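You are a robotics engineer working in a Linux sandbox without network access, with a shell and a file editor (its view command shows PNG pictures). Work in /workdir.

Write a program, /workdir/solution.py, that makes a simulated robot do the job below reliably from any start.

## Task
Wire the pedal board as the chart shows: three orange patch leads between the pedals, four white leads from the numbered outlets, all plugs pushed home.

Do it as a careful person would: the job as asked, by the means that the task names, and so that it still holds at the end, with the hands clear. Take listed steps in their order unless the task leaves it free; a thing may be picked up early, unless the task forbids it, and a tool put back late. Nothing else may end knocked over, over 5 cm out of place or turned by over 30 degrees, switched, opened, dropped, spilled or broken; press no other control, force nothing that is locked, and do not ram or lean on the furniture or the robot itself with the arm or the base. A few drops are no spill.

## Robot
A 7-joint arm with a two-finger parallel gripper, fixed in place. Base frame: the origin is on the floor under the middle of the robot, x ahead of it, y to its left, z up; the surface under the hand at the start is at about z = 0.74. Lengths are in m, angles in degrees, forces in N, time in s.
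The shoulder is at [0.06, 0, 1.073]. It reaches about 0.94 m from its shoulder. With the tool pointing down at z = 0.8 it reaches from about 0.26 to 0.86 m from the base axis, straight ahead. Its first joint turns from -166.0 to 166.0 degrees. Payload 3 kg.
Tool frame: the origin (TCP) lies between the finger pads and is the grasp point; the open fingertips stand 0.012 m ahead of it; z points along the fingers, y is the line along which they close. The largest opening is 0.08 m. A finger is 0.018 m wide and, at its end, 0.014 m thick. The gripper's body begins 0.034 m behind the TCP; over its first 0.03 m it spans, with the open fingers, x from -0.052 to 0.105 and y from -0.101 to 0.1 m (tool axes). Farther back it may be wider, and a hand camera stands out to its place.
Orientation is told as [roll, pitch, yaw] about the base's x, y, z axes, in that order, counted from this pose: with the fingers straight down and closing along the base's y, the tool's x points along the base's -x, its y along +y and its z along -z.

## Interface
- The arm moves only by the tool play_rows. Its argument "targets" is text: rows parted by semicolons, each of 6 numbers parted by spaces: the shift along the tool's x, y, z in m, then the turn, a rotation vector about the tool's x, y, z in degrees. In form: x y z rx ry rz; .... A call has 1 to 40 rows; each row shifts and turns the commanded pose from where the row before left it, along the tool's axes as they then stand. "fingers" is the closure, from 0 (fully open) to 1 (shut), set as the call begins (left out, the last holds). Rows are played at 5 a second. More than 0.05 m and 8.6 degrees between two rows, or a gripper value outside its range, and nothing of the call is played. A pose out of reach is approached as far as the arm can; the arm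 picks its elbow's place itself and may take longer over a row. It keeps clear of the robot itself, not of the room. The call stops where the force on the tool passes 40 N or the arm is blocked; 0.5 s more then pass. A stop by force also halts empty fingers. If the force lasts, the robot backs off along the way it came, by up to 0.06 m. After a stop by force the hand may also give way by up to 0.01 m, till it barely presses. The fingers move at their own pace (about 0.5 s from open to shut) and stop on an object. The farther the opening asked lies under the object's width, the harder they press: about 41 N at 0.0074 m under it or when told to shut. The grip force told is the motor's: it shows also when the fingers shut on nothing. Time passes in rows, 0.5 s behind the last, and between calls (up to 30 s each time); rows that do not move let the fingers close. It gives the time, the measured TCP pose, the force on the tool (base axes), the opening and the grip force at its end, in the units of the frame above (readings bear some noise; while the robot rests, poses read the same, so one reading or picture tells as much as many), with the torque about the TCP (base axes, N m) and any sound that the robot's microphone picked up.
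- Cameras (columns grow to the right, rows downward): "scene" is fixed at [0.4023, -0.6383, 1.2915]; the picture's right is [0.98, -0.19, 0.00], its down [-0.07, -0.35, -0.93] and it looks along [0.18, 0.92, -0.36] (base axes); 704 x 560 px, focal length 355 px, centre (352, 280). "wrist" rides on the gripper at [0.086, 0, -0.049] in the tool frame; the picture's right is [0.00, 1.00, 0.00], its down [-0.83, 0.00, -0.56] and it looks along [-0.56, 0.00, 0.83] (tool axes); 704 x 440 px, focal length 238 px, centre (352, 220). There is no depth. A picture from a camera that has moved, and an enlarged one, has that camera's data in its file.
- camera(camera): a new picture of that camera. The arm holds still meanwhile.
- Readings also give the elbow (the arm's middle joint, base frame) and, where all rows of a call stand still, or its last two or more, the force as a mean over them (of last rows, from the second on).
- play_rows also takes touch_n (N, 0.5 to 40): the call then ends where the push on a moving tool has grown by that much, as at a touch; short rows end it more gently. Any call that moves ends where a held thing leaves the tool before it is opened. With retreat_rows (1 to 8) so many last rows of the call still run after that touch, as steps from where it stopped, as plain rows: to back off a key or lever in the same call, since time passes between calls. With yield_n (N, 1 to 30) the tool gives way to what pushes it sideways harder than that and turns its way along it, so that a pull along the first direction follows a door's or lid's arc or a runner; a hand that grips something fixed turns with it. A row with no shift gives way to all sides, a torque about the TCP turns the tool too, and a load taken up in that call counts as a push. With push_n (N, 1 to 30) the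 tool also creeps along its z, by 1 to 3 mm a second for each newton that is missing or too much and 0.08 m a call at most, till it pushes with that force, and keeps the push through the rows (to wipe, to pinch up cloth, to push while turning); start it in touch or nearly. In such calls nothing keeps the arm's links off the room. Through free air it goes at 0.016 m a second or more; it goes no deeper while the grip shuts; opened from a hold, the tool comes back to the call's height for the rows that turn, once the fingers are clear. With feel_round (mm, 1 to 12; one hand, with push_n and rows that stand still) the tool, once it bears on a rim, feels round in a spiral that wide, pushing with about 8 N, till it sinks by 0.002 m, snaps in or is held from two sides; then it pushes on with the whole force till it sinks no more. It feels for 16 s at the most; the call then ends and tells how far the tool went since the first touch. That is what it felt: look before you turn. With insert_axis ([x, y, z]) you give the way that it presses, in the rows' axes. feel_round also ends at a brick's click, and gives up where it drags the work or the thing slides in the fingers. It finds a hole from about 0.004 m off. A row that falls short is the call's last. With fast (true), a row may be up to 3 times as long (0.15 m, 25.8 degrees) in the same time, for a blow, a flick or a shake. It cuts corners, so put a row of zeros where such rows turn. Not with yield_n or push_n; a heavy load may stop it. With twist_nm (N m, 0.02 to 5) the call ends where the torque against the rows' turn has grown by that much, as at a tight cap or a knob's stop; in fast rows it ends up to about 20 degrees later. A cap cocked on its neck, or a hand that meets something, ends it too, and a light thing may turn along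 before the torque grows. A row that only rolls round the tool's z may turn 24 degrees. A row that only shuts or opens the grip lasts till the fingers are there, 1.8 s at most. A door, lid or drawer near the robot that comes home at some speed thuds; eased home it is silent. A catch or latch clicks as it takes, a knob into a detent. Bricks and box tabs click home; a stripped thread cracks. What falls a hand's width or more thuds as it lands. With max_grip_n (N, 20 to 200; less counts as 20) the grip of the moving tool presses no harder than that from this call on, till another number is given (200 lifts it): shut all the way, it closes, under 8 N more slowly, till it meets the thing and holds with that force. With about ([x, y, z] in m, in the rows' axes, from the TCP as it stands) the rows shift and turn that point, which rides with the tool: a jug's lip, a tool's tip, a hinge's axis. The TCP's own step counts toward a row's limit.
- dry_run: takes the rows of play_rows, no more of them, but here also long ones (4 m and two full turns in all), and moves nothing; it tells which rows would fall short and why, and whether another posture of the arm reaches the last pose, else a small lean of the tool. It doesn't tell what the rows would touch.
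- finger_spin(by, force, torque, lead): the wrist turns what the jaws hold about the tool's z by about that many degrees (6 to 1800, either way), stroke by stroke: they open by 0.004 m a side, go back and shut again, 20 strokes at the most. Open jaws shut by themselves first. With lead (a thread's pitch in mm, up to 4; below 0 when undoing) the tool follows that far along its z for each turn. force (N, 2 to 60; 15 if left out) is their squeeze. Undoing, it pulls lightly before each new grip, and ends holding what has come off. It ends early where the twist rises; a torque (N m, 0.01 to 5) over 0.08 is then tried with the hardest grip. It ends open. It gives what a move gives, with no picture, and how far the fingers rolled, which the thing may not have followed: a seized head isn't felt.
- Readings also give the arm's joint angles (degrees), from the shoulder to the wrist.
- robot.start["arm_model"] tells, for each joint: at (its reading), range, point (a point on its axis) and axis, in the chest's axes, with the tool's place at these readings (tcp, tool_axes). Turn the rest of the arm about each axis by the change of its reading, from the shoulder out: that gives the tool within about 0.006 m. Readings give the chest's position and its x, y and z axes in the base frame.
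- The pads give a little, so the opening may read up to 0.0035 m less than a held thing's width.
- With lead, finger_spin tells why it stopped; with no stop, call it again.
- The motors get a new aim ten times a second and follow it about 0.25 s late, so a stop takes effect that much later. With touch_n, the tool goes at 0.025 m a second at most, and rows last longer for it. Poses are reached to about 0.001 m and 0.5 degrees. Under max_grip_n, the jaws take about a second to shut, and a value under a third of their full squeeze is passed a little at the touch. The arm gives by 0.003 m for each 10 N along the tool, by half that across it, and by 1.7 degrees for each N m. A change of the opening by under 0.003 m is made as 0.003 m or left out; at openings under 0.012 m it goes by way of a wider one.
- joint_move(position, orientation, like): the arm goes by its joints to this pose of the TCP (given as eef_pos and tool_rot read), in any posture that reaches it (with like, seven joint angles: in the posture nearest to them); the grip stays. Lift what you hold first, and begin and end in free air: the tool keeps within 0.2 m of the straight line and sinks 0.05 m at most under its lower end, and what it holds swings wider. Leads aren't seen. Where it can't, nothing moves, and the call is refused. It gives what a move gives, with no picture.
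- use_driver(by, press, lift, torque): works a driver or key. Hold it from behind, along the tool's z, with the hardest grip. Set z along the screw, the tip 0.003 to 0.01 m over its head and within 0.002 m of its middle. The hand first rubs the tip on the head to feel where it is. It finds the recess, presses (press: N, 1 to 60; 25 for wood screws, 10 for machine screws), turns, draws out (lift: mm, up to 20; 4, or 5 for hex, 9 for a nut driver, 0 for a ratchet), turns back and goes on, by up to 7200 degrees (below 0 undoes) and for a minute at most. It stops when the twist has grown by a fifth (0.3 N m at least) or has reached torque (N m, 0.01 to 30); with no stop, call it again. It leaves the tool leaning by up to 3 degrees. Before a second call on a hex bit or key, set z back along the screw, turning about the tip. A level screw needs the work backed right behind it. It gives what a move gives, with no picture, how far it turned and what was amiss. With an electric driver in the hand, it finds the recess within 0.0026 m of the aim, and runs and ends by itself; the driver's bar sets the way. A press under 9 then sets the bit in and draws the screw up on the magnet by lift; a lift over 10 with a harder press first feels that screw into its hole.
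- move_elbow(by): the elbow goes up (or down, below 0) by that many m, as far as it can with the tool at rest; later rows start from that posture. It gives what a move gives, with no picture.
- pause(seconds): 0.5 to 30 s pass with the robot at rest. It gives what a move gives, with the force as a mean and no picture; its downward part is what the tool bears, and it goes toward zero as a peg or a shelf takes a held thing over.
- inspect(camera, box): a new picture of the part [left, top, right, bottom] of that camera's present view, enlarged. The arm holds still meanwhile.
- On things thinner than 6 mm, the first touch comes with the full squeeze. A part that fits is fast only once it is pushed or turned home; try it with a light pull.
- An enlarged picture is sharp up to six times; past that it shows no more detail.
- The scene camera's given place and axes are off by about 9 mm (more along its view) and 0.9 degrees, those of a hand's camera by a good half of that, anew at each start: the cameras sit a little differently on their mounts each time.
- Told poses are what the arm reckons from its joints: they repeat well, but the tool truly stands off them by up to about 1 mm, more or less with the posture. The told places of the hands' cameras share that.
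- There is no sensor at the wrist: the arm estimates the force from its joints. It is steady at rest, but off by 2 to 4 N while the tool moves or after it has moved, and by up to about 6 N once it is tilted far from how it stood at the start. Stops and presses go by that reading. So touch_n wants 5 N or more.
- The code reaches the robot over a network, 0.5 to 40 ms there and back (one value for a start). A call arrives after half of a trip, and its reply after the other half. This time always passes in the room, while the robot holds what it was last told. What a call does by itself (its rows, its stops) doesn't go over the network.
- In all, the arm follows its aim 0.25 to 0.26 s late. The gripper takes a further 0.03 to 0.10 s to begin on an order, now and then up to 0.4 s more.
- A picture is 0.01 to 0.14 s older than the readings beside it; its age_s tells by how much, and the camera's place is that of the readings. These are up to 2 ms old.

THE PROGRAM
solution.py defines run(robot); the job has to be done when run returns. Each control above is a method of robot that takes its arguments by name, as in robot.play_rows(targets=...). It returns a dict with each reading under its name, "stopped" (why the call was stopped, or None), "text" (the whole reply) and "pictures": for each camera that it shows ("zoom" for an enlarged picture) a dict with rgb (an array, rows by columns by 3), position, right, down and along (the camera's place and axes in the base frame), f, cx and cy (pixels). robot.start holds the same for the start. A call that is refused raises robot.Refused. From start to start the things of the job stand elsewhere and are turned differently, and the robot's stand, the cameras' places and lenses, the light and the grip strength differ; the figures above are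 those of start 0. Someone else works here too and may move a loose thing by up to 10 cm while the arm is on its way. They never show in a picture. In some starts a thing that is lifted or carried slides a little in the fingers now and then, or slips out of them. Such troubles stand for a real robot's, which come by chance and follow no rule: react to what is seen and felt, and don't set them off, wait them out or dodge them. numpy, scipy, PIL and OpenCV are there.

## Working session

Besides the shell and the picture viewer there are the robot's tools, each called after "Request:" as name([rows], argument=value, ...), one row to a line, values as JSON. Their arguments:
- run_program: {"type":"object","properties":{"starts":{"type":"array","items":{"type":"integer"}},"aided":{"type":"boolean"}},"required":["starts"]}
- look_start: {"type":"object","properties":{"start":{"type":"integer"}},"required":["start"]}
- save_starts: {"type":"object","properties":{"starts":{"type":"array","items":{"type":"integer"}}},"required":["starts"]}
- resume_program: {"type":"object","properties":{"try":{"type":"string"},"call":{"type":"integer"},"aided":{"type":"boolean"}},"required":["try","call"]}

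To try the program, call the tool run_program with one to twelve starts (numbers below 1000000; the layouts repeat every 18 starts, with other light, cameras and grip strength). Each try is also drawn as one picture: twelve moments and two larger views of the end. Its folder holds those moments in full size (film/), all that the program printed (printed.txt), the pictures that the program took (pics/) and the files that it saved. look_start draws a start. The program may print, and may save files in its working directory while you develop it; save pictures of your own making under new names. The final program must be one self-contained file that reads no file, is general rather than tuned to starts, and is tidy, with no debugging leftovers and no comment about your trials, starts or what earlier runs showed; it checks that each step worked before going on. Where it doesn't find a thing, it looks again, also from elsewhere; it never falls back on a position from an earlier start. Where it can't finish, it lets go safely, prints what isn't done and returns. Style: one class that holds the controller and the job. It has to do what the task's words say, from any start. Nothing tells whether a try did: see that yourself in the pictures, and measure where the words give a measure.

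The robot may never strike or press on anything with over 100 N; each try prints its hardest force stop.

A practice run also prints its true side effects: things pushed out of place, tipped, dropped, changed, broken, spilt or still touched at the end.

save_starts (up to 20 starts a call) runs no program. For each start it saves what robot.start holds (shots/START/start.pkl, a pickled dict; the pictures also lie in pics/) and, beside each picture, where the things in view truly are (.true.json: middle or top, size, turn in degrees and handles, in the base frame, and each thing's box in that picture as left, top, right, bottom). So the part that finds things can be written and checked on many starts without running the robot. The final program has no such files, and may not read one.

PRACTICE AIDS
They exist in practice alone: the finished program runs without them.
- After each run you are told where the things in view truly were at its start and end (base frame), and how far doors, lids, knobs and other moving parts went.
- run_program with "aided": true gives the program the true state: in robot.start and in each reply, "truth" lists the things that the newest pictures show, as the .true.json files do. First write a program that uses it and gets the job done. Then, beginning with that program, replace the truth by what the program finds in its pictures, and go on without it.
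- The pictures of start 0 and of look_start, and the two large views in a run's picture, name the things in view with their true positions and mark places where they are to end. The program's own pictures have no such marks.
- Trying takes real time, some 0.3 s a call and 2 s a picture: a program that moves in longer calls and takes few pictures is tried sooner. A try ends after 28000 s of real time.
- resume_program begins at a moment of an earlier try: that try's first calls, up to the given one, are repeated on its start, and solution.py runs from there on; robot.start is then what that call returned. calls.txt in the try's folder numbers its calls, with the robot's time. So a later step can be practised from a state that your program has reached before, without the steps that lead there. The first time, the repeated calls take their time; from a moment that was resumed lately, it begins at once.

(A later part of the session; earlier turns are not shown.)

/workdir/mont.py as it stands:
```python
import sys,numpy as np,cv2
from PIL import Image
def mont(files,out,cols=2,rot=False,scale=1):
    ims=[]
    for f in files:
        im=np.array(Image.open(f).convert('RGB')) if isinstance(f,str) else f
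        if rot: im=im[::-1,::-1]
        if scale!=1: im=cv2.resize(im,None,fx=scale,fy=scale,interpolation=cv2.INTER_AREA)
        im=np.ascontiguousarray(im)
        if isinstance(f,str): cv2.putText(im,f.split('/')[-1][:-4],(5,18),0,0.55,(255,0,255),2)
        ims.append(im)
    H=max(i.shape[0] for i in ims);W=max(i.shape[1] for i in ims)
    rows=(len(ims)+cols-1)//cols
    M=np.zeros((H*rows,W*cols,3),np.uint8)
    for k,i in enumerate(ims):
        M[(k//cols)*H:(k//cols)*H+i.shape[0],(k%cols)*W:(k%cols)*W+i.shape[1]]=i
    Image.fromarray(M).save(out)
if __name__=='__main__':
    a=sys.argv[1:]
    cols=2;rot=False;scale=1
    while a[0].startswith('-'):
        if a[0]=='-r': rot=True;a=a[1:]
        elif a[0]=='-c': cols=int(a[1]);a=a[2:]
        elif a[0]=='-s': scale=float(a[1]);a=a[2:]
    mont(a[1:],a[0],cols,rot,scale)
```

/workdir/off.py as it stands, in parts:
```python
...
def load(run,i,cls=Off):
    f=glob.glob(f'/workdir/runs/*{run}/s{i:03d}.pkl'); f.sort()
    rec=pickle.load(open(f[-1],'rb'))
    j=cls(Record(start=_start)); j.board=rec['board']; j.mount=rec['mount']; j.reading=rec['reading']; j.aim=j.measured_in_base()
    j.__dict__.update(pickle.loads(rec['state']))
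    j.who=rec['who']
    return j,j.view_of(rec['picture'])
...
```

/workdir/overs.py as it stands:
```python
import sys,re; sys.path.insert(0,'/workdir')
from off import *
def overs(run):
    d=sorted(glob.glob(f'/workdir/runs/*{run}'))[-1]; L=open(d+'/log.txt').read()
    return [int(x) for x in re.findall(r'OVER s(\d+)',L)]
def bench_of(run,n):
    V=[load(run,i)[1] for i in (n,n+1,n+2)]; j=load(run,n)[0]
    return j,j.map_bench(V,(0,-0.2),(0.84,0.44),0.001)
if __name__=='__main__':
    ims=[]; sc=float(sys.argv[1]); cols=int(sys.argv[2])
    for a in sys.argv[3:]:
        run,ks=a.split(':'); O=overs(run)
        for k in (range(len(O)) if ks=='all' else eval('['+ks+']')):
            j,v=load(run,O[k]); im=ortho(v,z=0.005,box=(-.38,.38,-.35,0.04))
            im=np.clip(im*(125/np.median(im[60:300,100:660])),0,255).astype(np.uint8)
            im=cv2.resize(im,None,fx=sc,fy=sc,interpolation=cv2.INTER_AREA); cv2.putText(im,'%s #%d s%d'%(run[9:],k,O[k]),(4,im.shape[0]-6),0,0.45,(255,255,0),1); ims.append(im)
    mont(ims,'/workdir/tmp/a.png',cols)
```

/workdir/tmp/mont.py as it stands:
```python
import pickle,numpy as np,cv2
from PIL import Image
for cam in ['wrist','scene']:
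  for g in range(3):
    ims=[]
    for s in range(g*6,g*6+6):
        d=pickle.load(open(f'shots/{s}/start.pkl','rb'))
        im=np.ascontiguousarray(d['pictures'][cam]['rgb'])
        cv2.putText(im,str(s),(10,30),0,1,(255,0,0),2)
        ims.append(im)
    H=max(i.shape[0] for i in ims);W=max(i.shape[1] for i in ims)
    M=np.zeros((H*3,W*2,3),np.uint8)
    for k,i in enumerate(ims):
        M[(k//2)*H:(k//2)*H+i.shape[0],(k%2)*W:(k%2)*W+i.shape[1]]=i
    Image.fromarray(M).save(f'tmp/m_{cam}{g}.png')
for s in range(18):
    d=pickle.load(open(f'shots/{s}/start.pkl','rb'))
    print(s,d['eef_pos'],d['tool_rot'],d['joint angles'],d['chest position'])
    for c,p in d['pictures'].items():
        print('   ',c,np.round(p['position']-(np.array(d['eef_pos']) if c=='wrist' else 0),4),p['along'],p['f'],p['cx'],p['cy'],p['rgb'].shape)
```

```bash
cd /workdir; ls runs; ls shots/3 shots/3/pics; python3 overs.py 0.62 3 009_start6:0,1,2,3,4,5,-1 009_start8:-1 009_start10:0 009_start14:0,1,2
```

```text
002_start1
003_start0
004_start0
005_start0
006_start10
006_start14
006_start6
006_start8
007_start0
007_start10
007_start14
007_start8
007_start9
008_start10
008_start14
008_start18
008_start26
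008_start32
008_start44
008_start6
008_start8
009_start10
009_start14
009_start26
009_start32
009_start6
009_start8
shots/3:
pics
start.pkl

shots/3/pics:
000_scene.json
000_scene.png
000_scene.true.json
000_wrist.json
000_wrist.png
000_wrist.true.json
```

View /workdir/tmp/a.png

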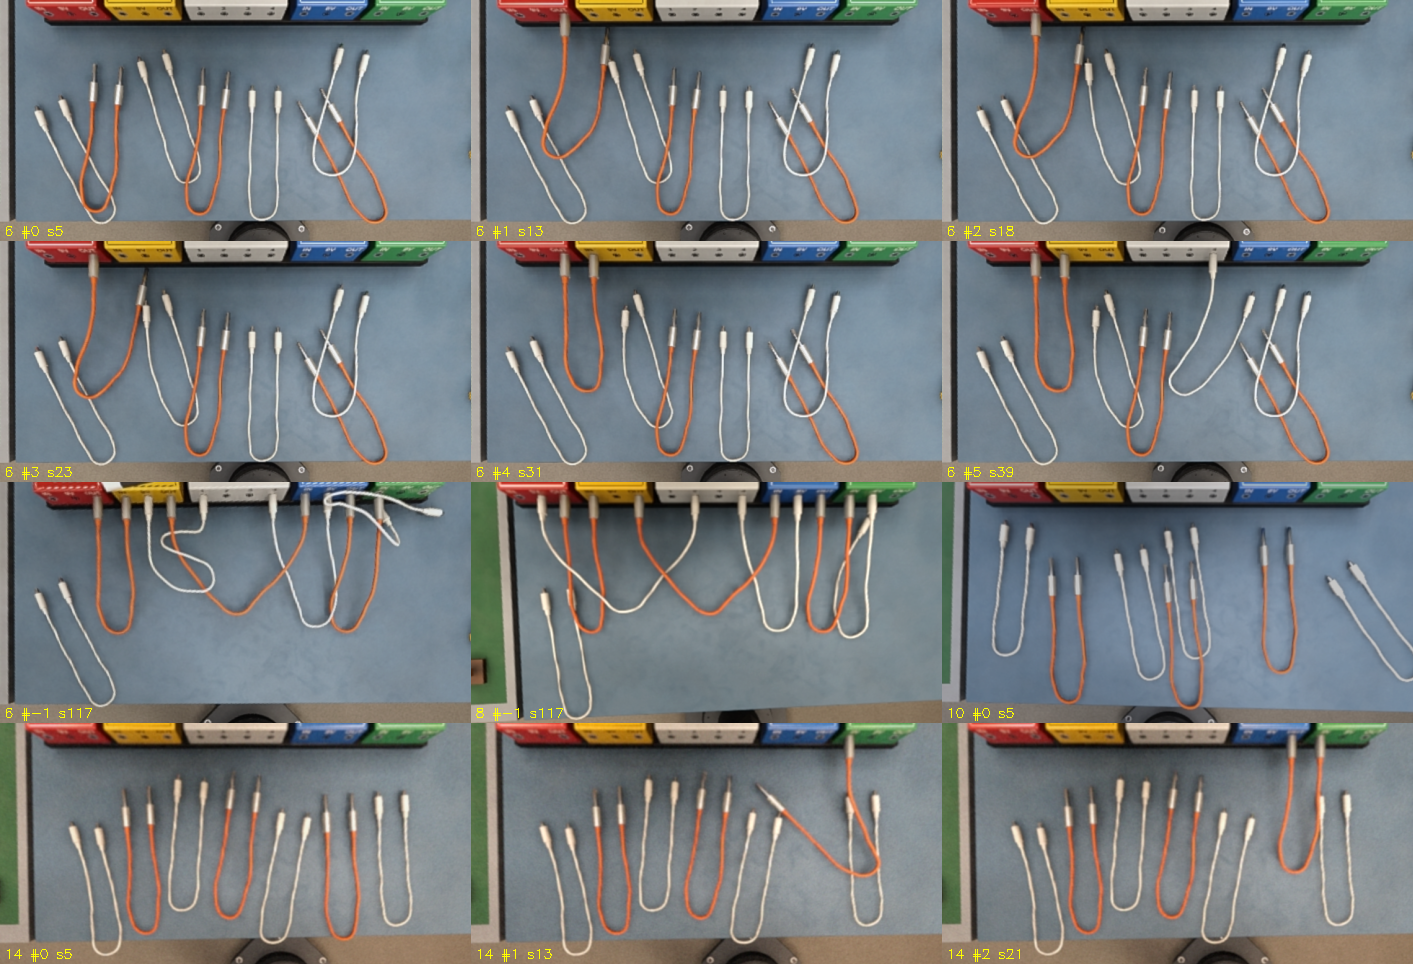

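```bash
cd /workdir; awk '/STEP pa\(-165,-49/,/RESULT/' runs/009_start6/log.txt | cut -c1-260; awk '/STEP pa\(-196,-49/,/RESULT/' runs/009_start8/log.txt | head -16 | cut -c1-260;  awk '/STEP pa\(1[56].,-14./,/RESULT/' runs/009_start6/log.txt | tail -16 | cut -c1-260
```

```text
STEP pa(-165,-49,6.5|-5 m0.84) -> 3 DRIVE IN s16
    [look_close] t52 n7 at [-159.4   16.9  136.3] err [ 5.2 -5.   5.9] 0.2 F [-1.  1.  3.] gap 19.2 q4 23 out of reach, approached as far as the arm can: row 6 (row 6 r19
    shot 16 look_close
  close pa(-164,-50,6.5|-6 m0.82)
  plan cost 3.8 lean 12 slide -11 open 19
    [take] t55 n5 at [-159.   -58.8   85.3] err [ 5.8 -5.1  6.4] 0.2 F [1. 2. 3.] gap 19.2 q4 103 r9
    shot 17 take
  lying pa(-164,-49,5.9|-6,0 m0.64)
  plan cost 3.7 lean 12 slide -11 open 19
    [take] t57 n3 at [-158.   -47.    32.1] err [ 5.4 -5.4  6.2] 0.2 F [-1. -1.  2.] gap 19.2 q4 98 r6
    [take] t58 n1 at [-157.2  -47.4   19.5] err [ 6.2 -5.7  5.6] 0.3 F [-1. -1.  4.] gap 19.2 q4 98 {'touch_n': 10} r8
    [take] t59 n1 at [-157.3  -47.3   20. ] err [ 6.1 -5.7  6.1] 0.2 F [-1. -1.  4.] gap 19.2 q4 98 r5
    [take] t60 n1 at [-158.6  -58.4   19.9] err [ 5.9 -5.8  6. ] 0.2 F [ 1. -0.  1.] gap 19.2 q4 100 {'touch_n': 15} r10
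    [take] t61 n1 at [-160.8  -57.8   25.1] err [ 3.7 -5.2 11.2] 0.2 F [-2. -2. 11.] gap 0.0 q4 100 r9
    [let_go] t62 n1 at [-160.7  -57.9   25.2] err [ 3.9 -5.4 11.3] 0.1 F [ 0. -2.  3.] gap 20.0 q4 100 r6
    [let_go] t63 n3 at [-158.8  -58.2  106.1] err [ 5.7 -5.6  6.1] 0.2 F [ 0. -1.  3.] gap 20.0 q4 103 r2
  take None gap 20.0
RESULT 3 False t 63 real 308
STEP pa(-196,-49,6.5|-6 m0.79) -> 2 FUZZ OUT s32
    [look_close] t104 n8 at [-197.7   21.1  129.9] err [-1.3 -0.6 -0.5] 0.2 F [ 0. -3. -1.] gap 19.2 q4 72 r9
    shot 32 look_close
  close pa(-195,-50,6.5|-7 m0.82)
  plan cost 0.4 lean 9 slide 0 open 21
    [take] t106 n4 at [-196.5  -52.9   79.4] err [-1.4 -0.1  0.8] 0.2 F [ 1. -2. -0.] gap 22.0 q4 111 r2
    shot 33 take
  lying pa(-195,-48,5.7|-6,1 m0.61)
  plan cost 0.4 lean 9 slide 0 open 21
    [take] t108 n2 at [-197.   -50.5   27.4] err [-1.8  0.6  1.8] 0.2 F [-4. -1.  5.] gap 21.7 q4 108 r3
    [take] t109 n1 at [-199.7  -49.9   23.2] err [-4.5  1.2  9.6] 0.8 F [-2. -2.  4.] gap 21.7 q4 108 {'touch_n': 10} stopped in row 1: the force on the tool changed by as much a r6
    [take] t110 n1 at [-198.9  -48.9   25.4] err [-3.7  2.2  2.2] 0.6 F [ 1. -0.  8.] gap 0.0 q4 108 r4
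    [let_go] t112 n1 at [-199.1  -49.    25.5] err [-3.9  2.1  2.3] 0.6 F [-1.  0. -1.] gap 19.9 q4 108 r7
    [let_go] t113 n3 at [-199.4  -50.6   98. ] err [-4.2  0.5 -2. ] 0.5 F [-2. -1. -0.] gap 19.9 q4 111 r3
  take None gap 19.9
RESULT 2 False t 113 real 418
    shot 69 line_up
  lined ('held(-5.2,0.4,7.7 lean -0.2 m0.68)', [0.0, 0.0, 0.0])
    [push_in] t230 n2 at [207.7 -54.8  49.2] err [ 0.4  0.3 -1.7] 0.2 F [-0. -0.  1.] gap 11.6 q4 110 r16
    [push_in] t231 n1 at [207.1 -48.4  49.3] err [ -0.  -10.3  -2.8] 0.2 F [ 0. -1.  2.] gap 11.6 q4 109 {'touch_n': 12} stopped in row 1: the force on the tool changed by as much a r11
    [push_in] t233 n1 at [207.7 -22.8  51.6] err [ 0.6 -4.7 -0.5] 0.3 F [ -0. -17.   8.] gap 11.2 q4 102 {'touch_n': 38} r19
    [push_in] t233 n1 at [207.6 -19.6  51.6] err [ 0.6 -4.4 -0.5] 0.2 F [ -0. -16.  10.] gap 11.1 q4 101 {'touch_n': 38} r8
    [push_in] t234 n1 at [207.7 -17.2  51.6] err [ 0.6 -5.1 -0.5] 0.3 F [ -1. -18.  10.] gap 11.1 q4 100 {'touch_n': 38} r8
    [push_in] t235 n1 at [207.7 -14.1  51.7] err [ 0.6 -5.  -0.4] 0.4 F [  1. -18.   8.] gap 11.2 q4 100 {'touch_n': 38} r8
    [push_in] t236 n1 at [208.3 -11.5  51.5] err [ 1.2 -5.3 -0.6] 0.4 F [  1. -21.   9.] gap 11.2 q4 99 {'touch_n': 38} r7
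    [push_in] t236 n1 at [208.8  -8.9  51.4] err [ 1.7 -5.7 -0.7] 0.4 F [  1. -23.  10.] gap 11.2 q4 98 {'touch_n': 38} r7
    [push_in] t237 n1 at [207.9 -16.6  51.8] err [ 0.8  4.6 -0.3] 0.9 F [ 2. 10.  1.] gap 11.1 q4 102 r8
  push stuck tip [ 0.6 34.7  1. ]
    [let_go] t238 n1 at [208.1 -16.7  51.8] err [ 1.   4.4 -0.3] 0.9 F [ 0. -0.  2.] gap 19.0 q4 102 r11
    [let_go] t239 n2 at [207.  -20.9  98.3] err [-0.1  0.2 -1.7] 0.4 F [-1. -1.  1.] gap 19.0 q4 103 r8
    shot 70 let_go
RESULT 13 False t 239 real 1154
```

```bash
cd /workdir; for r in 009_start6 009_start8 009_start26 009_start14 009_start32 009_start10; do echo == $r; python3 - <<EOF
import re
L=open('runs/$r/log.txt').read().split('STEP')[1:]
for s in L:
    if 'push' not in s: continue
    k=s[1:3]; idx=re.search(r'-> (\d+)',s).group(1)
    out=[]
    for l in s.split('\n'):
        if '[push_in]' in l and 'touch_n' in l:
            f=[float(x) for x in re.search(r'F \[([^\]]*)\]',l).group(1).split()]
            out.append('%d%s%s'%(-f[1],'!' if 'snap' in l else '','s' if 'stopped' in l else ''))
    print(k,idx,' '.join(out),re.search(r'push (\w+ tip .*)',s).group(1))
EOF
done; grep -h "sound\|snap" runs/009_start6/log.txt | sed 's/.*touch_n//' | sort | uniq -c | sort -rn | head -5
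```

```text
== 009_start6
pa 2 4 23 22 23 22 24! home tip [ 0.7 34.2 -1.1]
pa 3 8 21 21 21 17! home tip [ 0.2 34.2 -1.5]
po 9 10 13 19! home tip [-0.3  9.9 -0.1]
po 11 7 8! home tip [-0.2 10.2 -0.3]
po 4 10 12! home tip [ 0.   9.9 -0.1]
po 6 10 15 15! home tip [-0.2 10.6 -1.2]
pa 13 1s 17 16 18 18 21 23 stuck tip [ 0.6 34.7  1. ]
pa 5 4 15 18 19 19! home tip [ 1.  35.3 -1.8]
pa 10 0 24 19 17 19! home tip [ 1.  34.6 -0.3]
pa 12 2 17 17 16 17! home tip [ 0.9 33.1 -0.4]
== 009_start8
pa 13 6 14! home tip [ 0.4 28.8 -1. ]
pa 12 5 12! home tip [ 0.3 30.5  0. ]
pa 3 6 27 22 22 21 21! home tip [ 0.7 35.4 -1.4]
pa 2 3s 1s 0s 4s 5 16 17! missed tip [-3.7 -0.2 -1.5]
po 11 11 12! home tip [0.2 9.7 0. ]
po 9 -1s 20 18! home tip [-0.2  9.2  0.2]
po 7 1s 8 13! missed tip [-2.9  0.1 -0.1]
po 1 7 12 15! home tip [ 0.1 10.8 -1. ]
pa 10 6 15! home tip [ 0.3 29.3 -0.8]
pa 5 5 18 21 20 21! home tip [ 0.7 33.7 -1.1]
po 14 8 18 17! home tip [ 0.3 11.1 -0.4]
== 009_start26
pa 13 2 12! home tip [ 0.5 28.9 -0.3]
pa 12 6 16 21! home tip [ 0.4 29.8 -1.1]
pa 3 3 15 15 17! home tip [ 0.9 33.2 -0.7]
pa 2 2 11 11! home tip [ 0.6 32.1 -0.6]
po 11 8 15 15! home tip [ 0.6  9.7 -0.3]
po 9 5 11 12! home tip [ 0.8 10.1 -0. ]
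po 14 7 10! home tip [0.9 8.5 0.4]
po 7 6 15 16 20! home tip [ 0.6 11.6 -0.6]
po 1 4 12 9! home tip [ 0.6 11.4 -0.6]
pa 10 4 17 15 17 18! home tip [ 1.  34.2 -1.9]
pa 5 3 12 14! home tip [ 0.5 31.8 -0.7]
po 4 3 12 11! home tip [ 0.7 11.5 -1. ]
po 6 3 14 16 18! home tip [ 0.7 12.3 -0.6]
== 009_start14
pa 13 2 15! home tip [ 0.  29.6  0.1]
pa 12 2 14! home tip [ 0.8 29.7 -0. ]
== 009_start32
pa 13 6 20 20 22 26! home tip [ 0.4 33.6 -1.4]
pa 12 2 13! home tip [ 0.9 29.  -0.2]
== 009_start10
pa 2 5 19 18 17 18! home tip [ 0.8 33.7 -1.4]
      2 ': 38} heard: snap r5
      2 ': 38} heard: snap r4
      1 ': 38} heard: snap r7
      1 ': 38} heard: snap r6
      1 ': 38} heard: snap r14
```

```bash
cd /workdir; cat > tmp/v.py <<'EOF'
import sys; sys.path.insert(0,'/workdir')
from off import *
# usage: v.py scale cols run:i,j ...
sc=float(sys.argv[1]); cols=int(sys.argv[2]); ims=[]
for a in sys.argv[3:]:
    run,ks=a.split(':')
    for k in eval('['+ks+']'):
        j,v=load(run,k); im=cv2.resize(v.rgb,None,fx=sc*704/v.rgb.shape[1],fy=sc*704/v.rgb.shape[1],interpolation=cv2.INTER_AREA)
        cv2.putText(im,'%s s%d %s'%(run[9:],k,j.who),(4,im.shape[0]-6),0,0.45,(255,255,0),1); ims.append(im)
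mont(ims,'/workdir/tmp/a.png',cols)
EOF
python3 tmp/v.py 0.65 3 009_start6:66,67,68,69,70 009_start8:32,33 009_start26:129,130
```

```text
(no output)
```

View /workdir/tmp/a.png

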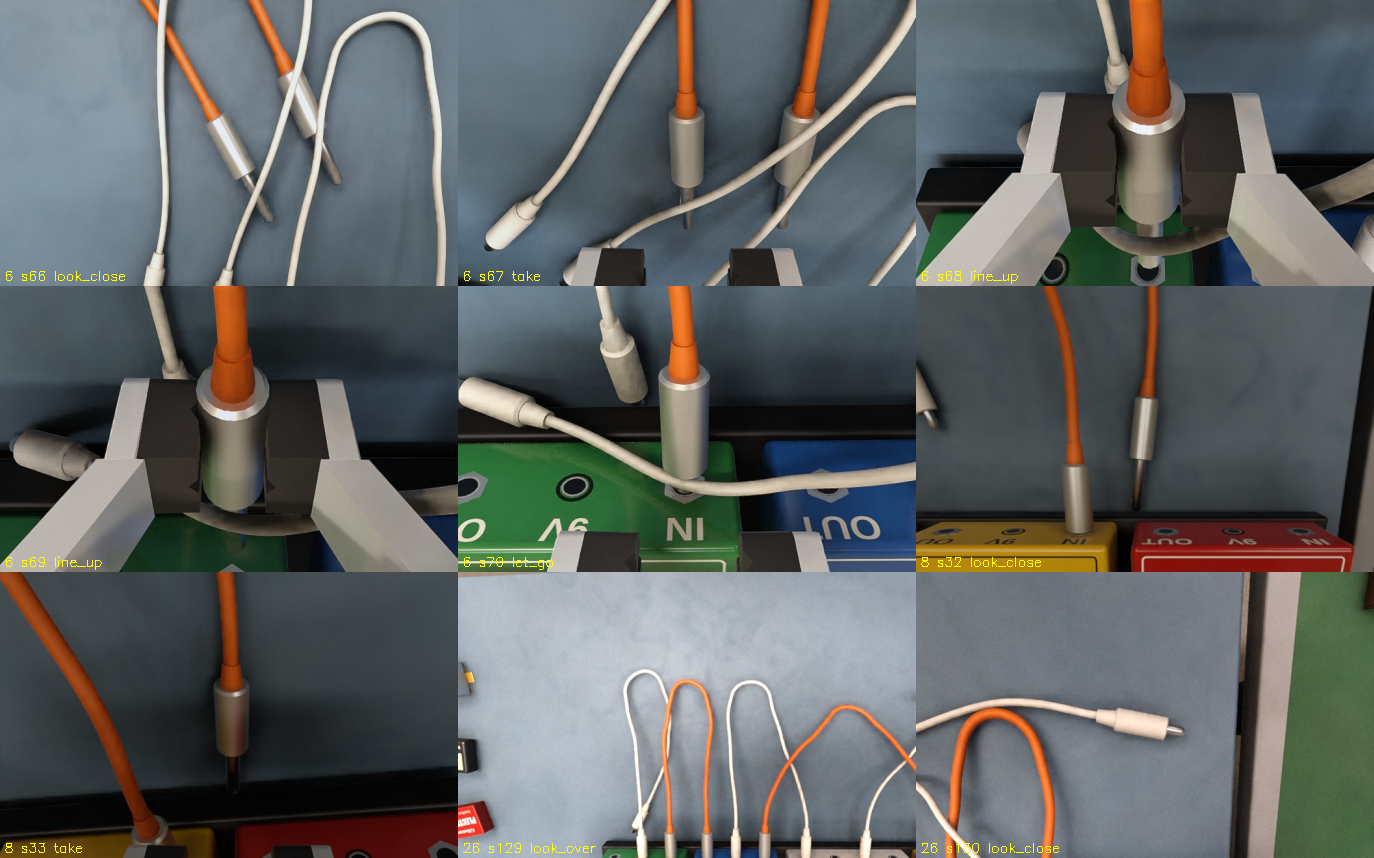

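```bash
cd /workdir; python3 - <<'EOF'
import pickle,glob,re,collections
r=pickle.load(open('runs/009_start6/s016.pkl','rb')); print(r['reading']['text']); print(r['reading'].keys())
c=collections.Counter()
for f in glob.glob('runs/009_*/s*.pkl'):
    t=pickle.load(open(f,'rb'))['reading']['text']
    for l in t.split('\n'):
        if l.split(':')[0] not in ('time','eef_pos','tool_rot','contact_force','moment','finger_gap','grip_force','joint angles','elbow','chest position','chest axes','mean force'):
            c[re.sub(r'[-\d.]+','#',l)[:330]]+=1
for k,v in c.most_common(): print(v,k)
s=pickle.load(open('shots/0/start.pkl','rb')); print(s['arm_model'])
EOF
grep -h SURVEY runs/009*/log.txt; cat mont.py
```

```text
time: 51.8
eef_pos: [0.3333, 0.7032, 0.8768]
tool_rot: [0.2, 15.1, 44.7]
contact_force: [0.6, 1.3, 2.8]
moment: [-0.02, -0.04, -0.04]
finger_gap: 0.0192
grip_force: 0.1
joint angles: [65.1, 75.5, 8.5, 23.1, -2.0, 95.4, 23.6]
elbow: [0.187, 0.3009, 1.0729]
out of reach, approached as far as the arm can: row 6 (row 6: the arm is stretched; short by 0.01 m and 0.0 degrees)
joints allow a turn about the tool's z of: [100.0, -230.0]
chest position: [0.0, -0.0, 1.073]
chest axes: [[1.0, 0.0001, 0.0], [-0.0001, 1.0, 0.0], [0.0, 0.0, 1.0]]
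dict_keys(['stopped', 'text', 'time', 'eef_pos', 'tool_rot', 'contact_force', 'moment', 'finger_gap', 'grip_force', 'joint angles', 'elbow', 'out of reach, approached as far as the arm can', "joints allow a turn about the tool's z of", 'chest position', 'chest axes'])
565 joints allow a turn about the tool's z of: [#, #]
128 stops so far: #, the hardest at # N
9 out of reach, approached as far as the arm can: row # (row #: the arm is stretched; short by # m and # degrees)
1 out of reach, approached as far as the arm can: row # (row #: joint # at its end (# is at the shoulder); short by # m and # degrees)
{'at': [83.64, 0.86, 0.01, 121.9, 0.0, 57.23, 83.62], 'range': [[-164.0, 164.0], [-99.0, 99.0], [-164.0, 164.0], [6.0, 174.0], [-164.0, 164.0], [-33.0, 179.0], [-209.0, 119.0]], 'point': [[0.06, 0.0, 0.0], [0.06, 0.0, 0.0], [0.0605, 0.0047, 0.316], [0.0697, 0.0867, 0.3147], [0.1104, 0.452, 0.1763], [0.1104, 0.452, 0.1763], [0.1201, 0.5395, 0.0694]], 'axis': [[0.0, 0.0, 1.0], [-0.9938, 0.1108, 0.0], [0.0017, 0.0149, 0.9999], [-0.9938, 0.1108, 0.0], [0.0931, 0.8358, -0.5411], [-0.9939, 0.1107, -0.0001], [0.0001, 0.0002, -1.0]], 'slides': [False, False, False, False, False, False, False], 'tcp': [0.1201, 0.5395, -0.0306], 'tool_axes': [[-1.0, -0.0004, -0.0001], [-0.0004, 1.0, 0.0002], [0.0001, 0.0002, -1.0]]}
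SURVEY True [564.55 527.27 740.93 316.29] [-0.42  5.3   6.01] [ 0.65  0.45 -0.03]
SURVEY True [406.25 663.45 739.88 314.17] [-3.37  1.   -0.11] [ 0.23 -0.04 -0.22]
SURVEY True [374.78 514.55 740.62 312.72] [-5.32  3.23 14.43] [-0.1  -0.1  -0.19]
SURVEY True [407.09 664.   740.11 314.09] [ 1.66 -1.71  9.04] [ 0.11 -0.56 -0.59]
SURVEY True [433.57 578.12 740.52 314.76] [0.81 2.79 1.47] [-0.16 -0.25 -0.13]
SURVEY True [376.06 514.61 739.81 312.31] [ 1.45  2.34 -4.71] [ 0.19 -0.07 -0.08]
import sys,numpy as np,cv2
from PIL import Image
def mont(files,out,cols=2,rot=False,scale=1):
    ims=[]
    for f in files:
        im=np.array(Image.open(f).convert('RGB')) if isinstance(f,str) else f
        if rot: im=im[::-1,::-1]
        if scale!=1: im=cv2.resize(im,None,fx=scale,fy=scale,interpolation=cv2.INTER_AREA)
        im=np.ascontiguousarray(im)
        if isinstance(f,str): cv2.putText(im,f.split('/')[-1][:-4],(5,18),0,0.55,(255,0,255),2)
        ims.append(im)
    H=max(i.shape[0] for i in ims);W=max(i.shape[1] for i in ims)
    rows=(len(ims)+cols-1)//cols
    M=np.zeros((H*rows,W*cols,3),np.uint8)
    for k,i in enumerate(ims):
        M[(k//cols)*H:(k//cols)*H+i.shape[0],(k%cols)*W:(k%cols)*W+i.shape[1]]=i
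    Image.fromarray(M).save(out)
if __name__=='__main__':
    a=sys.argv[1:]
    cols=2;rot=False;scale=1
    while a[0].startswith('-'):
        if a[0]=='-r': rot=True;a=a[1:]
        elif a[0]=='-c': cols=int(a[1]);a=a[2:]
        elif a[0]=='-s': scale=float(a[1]);a=a[2:]
    mont(a[1:],a[0],cols,rot,scale)
```

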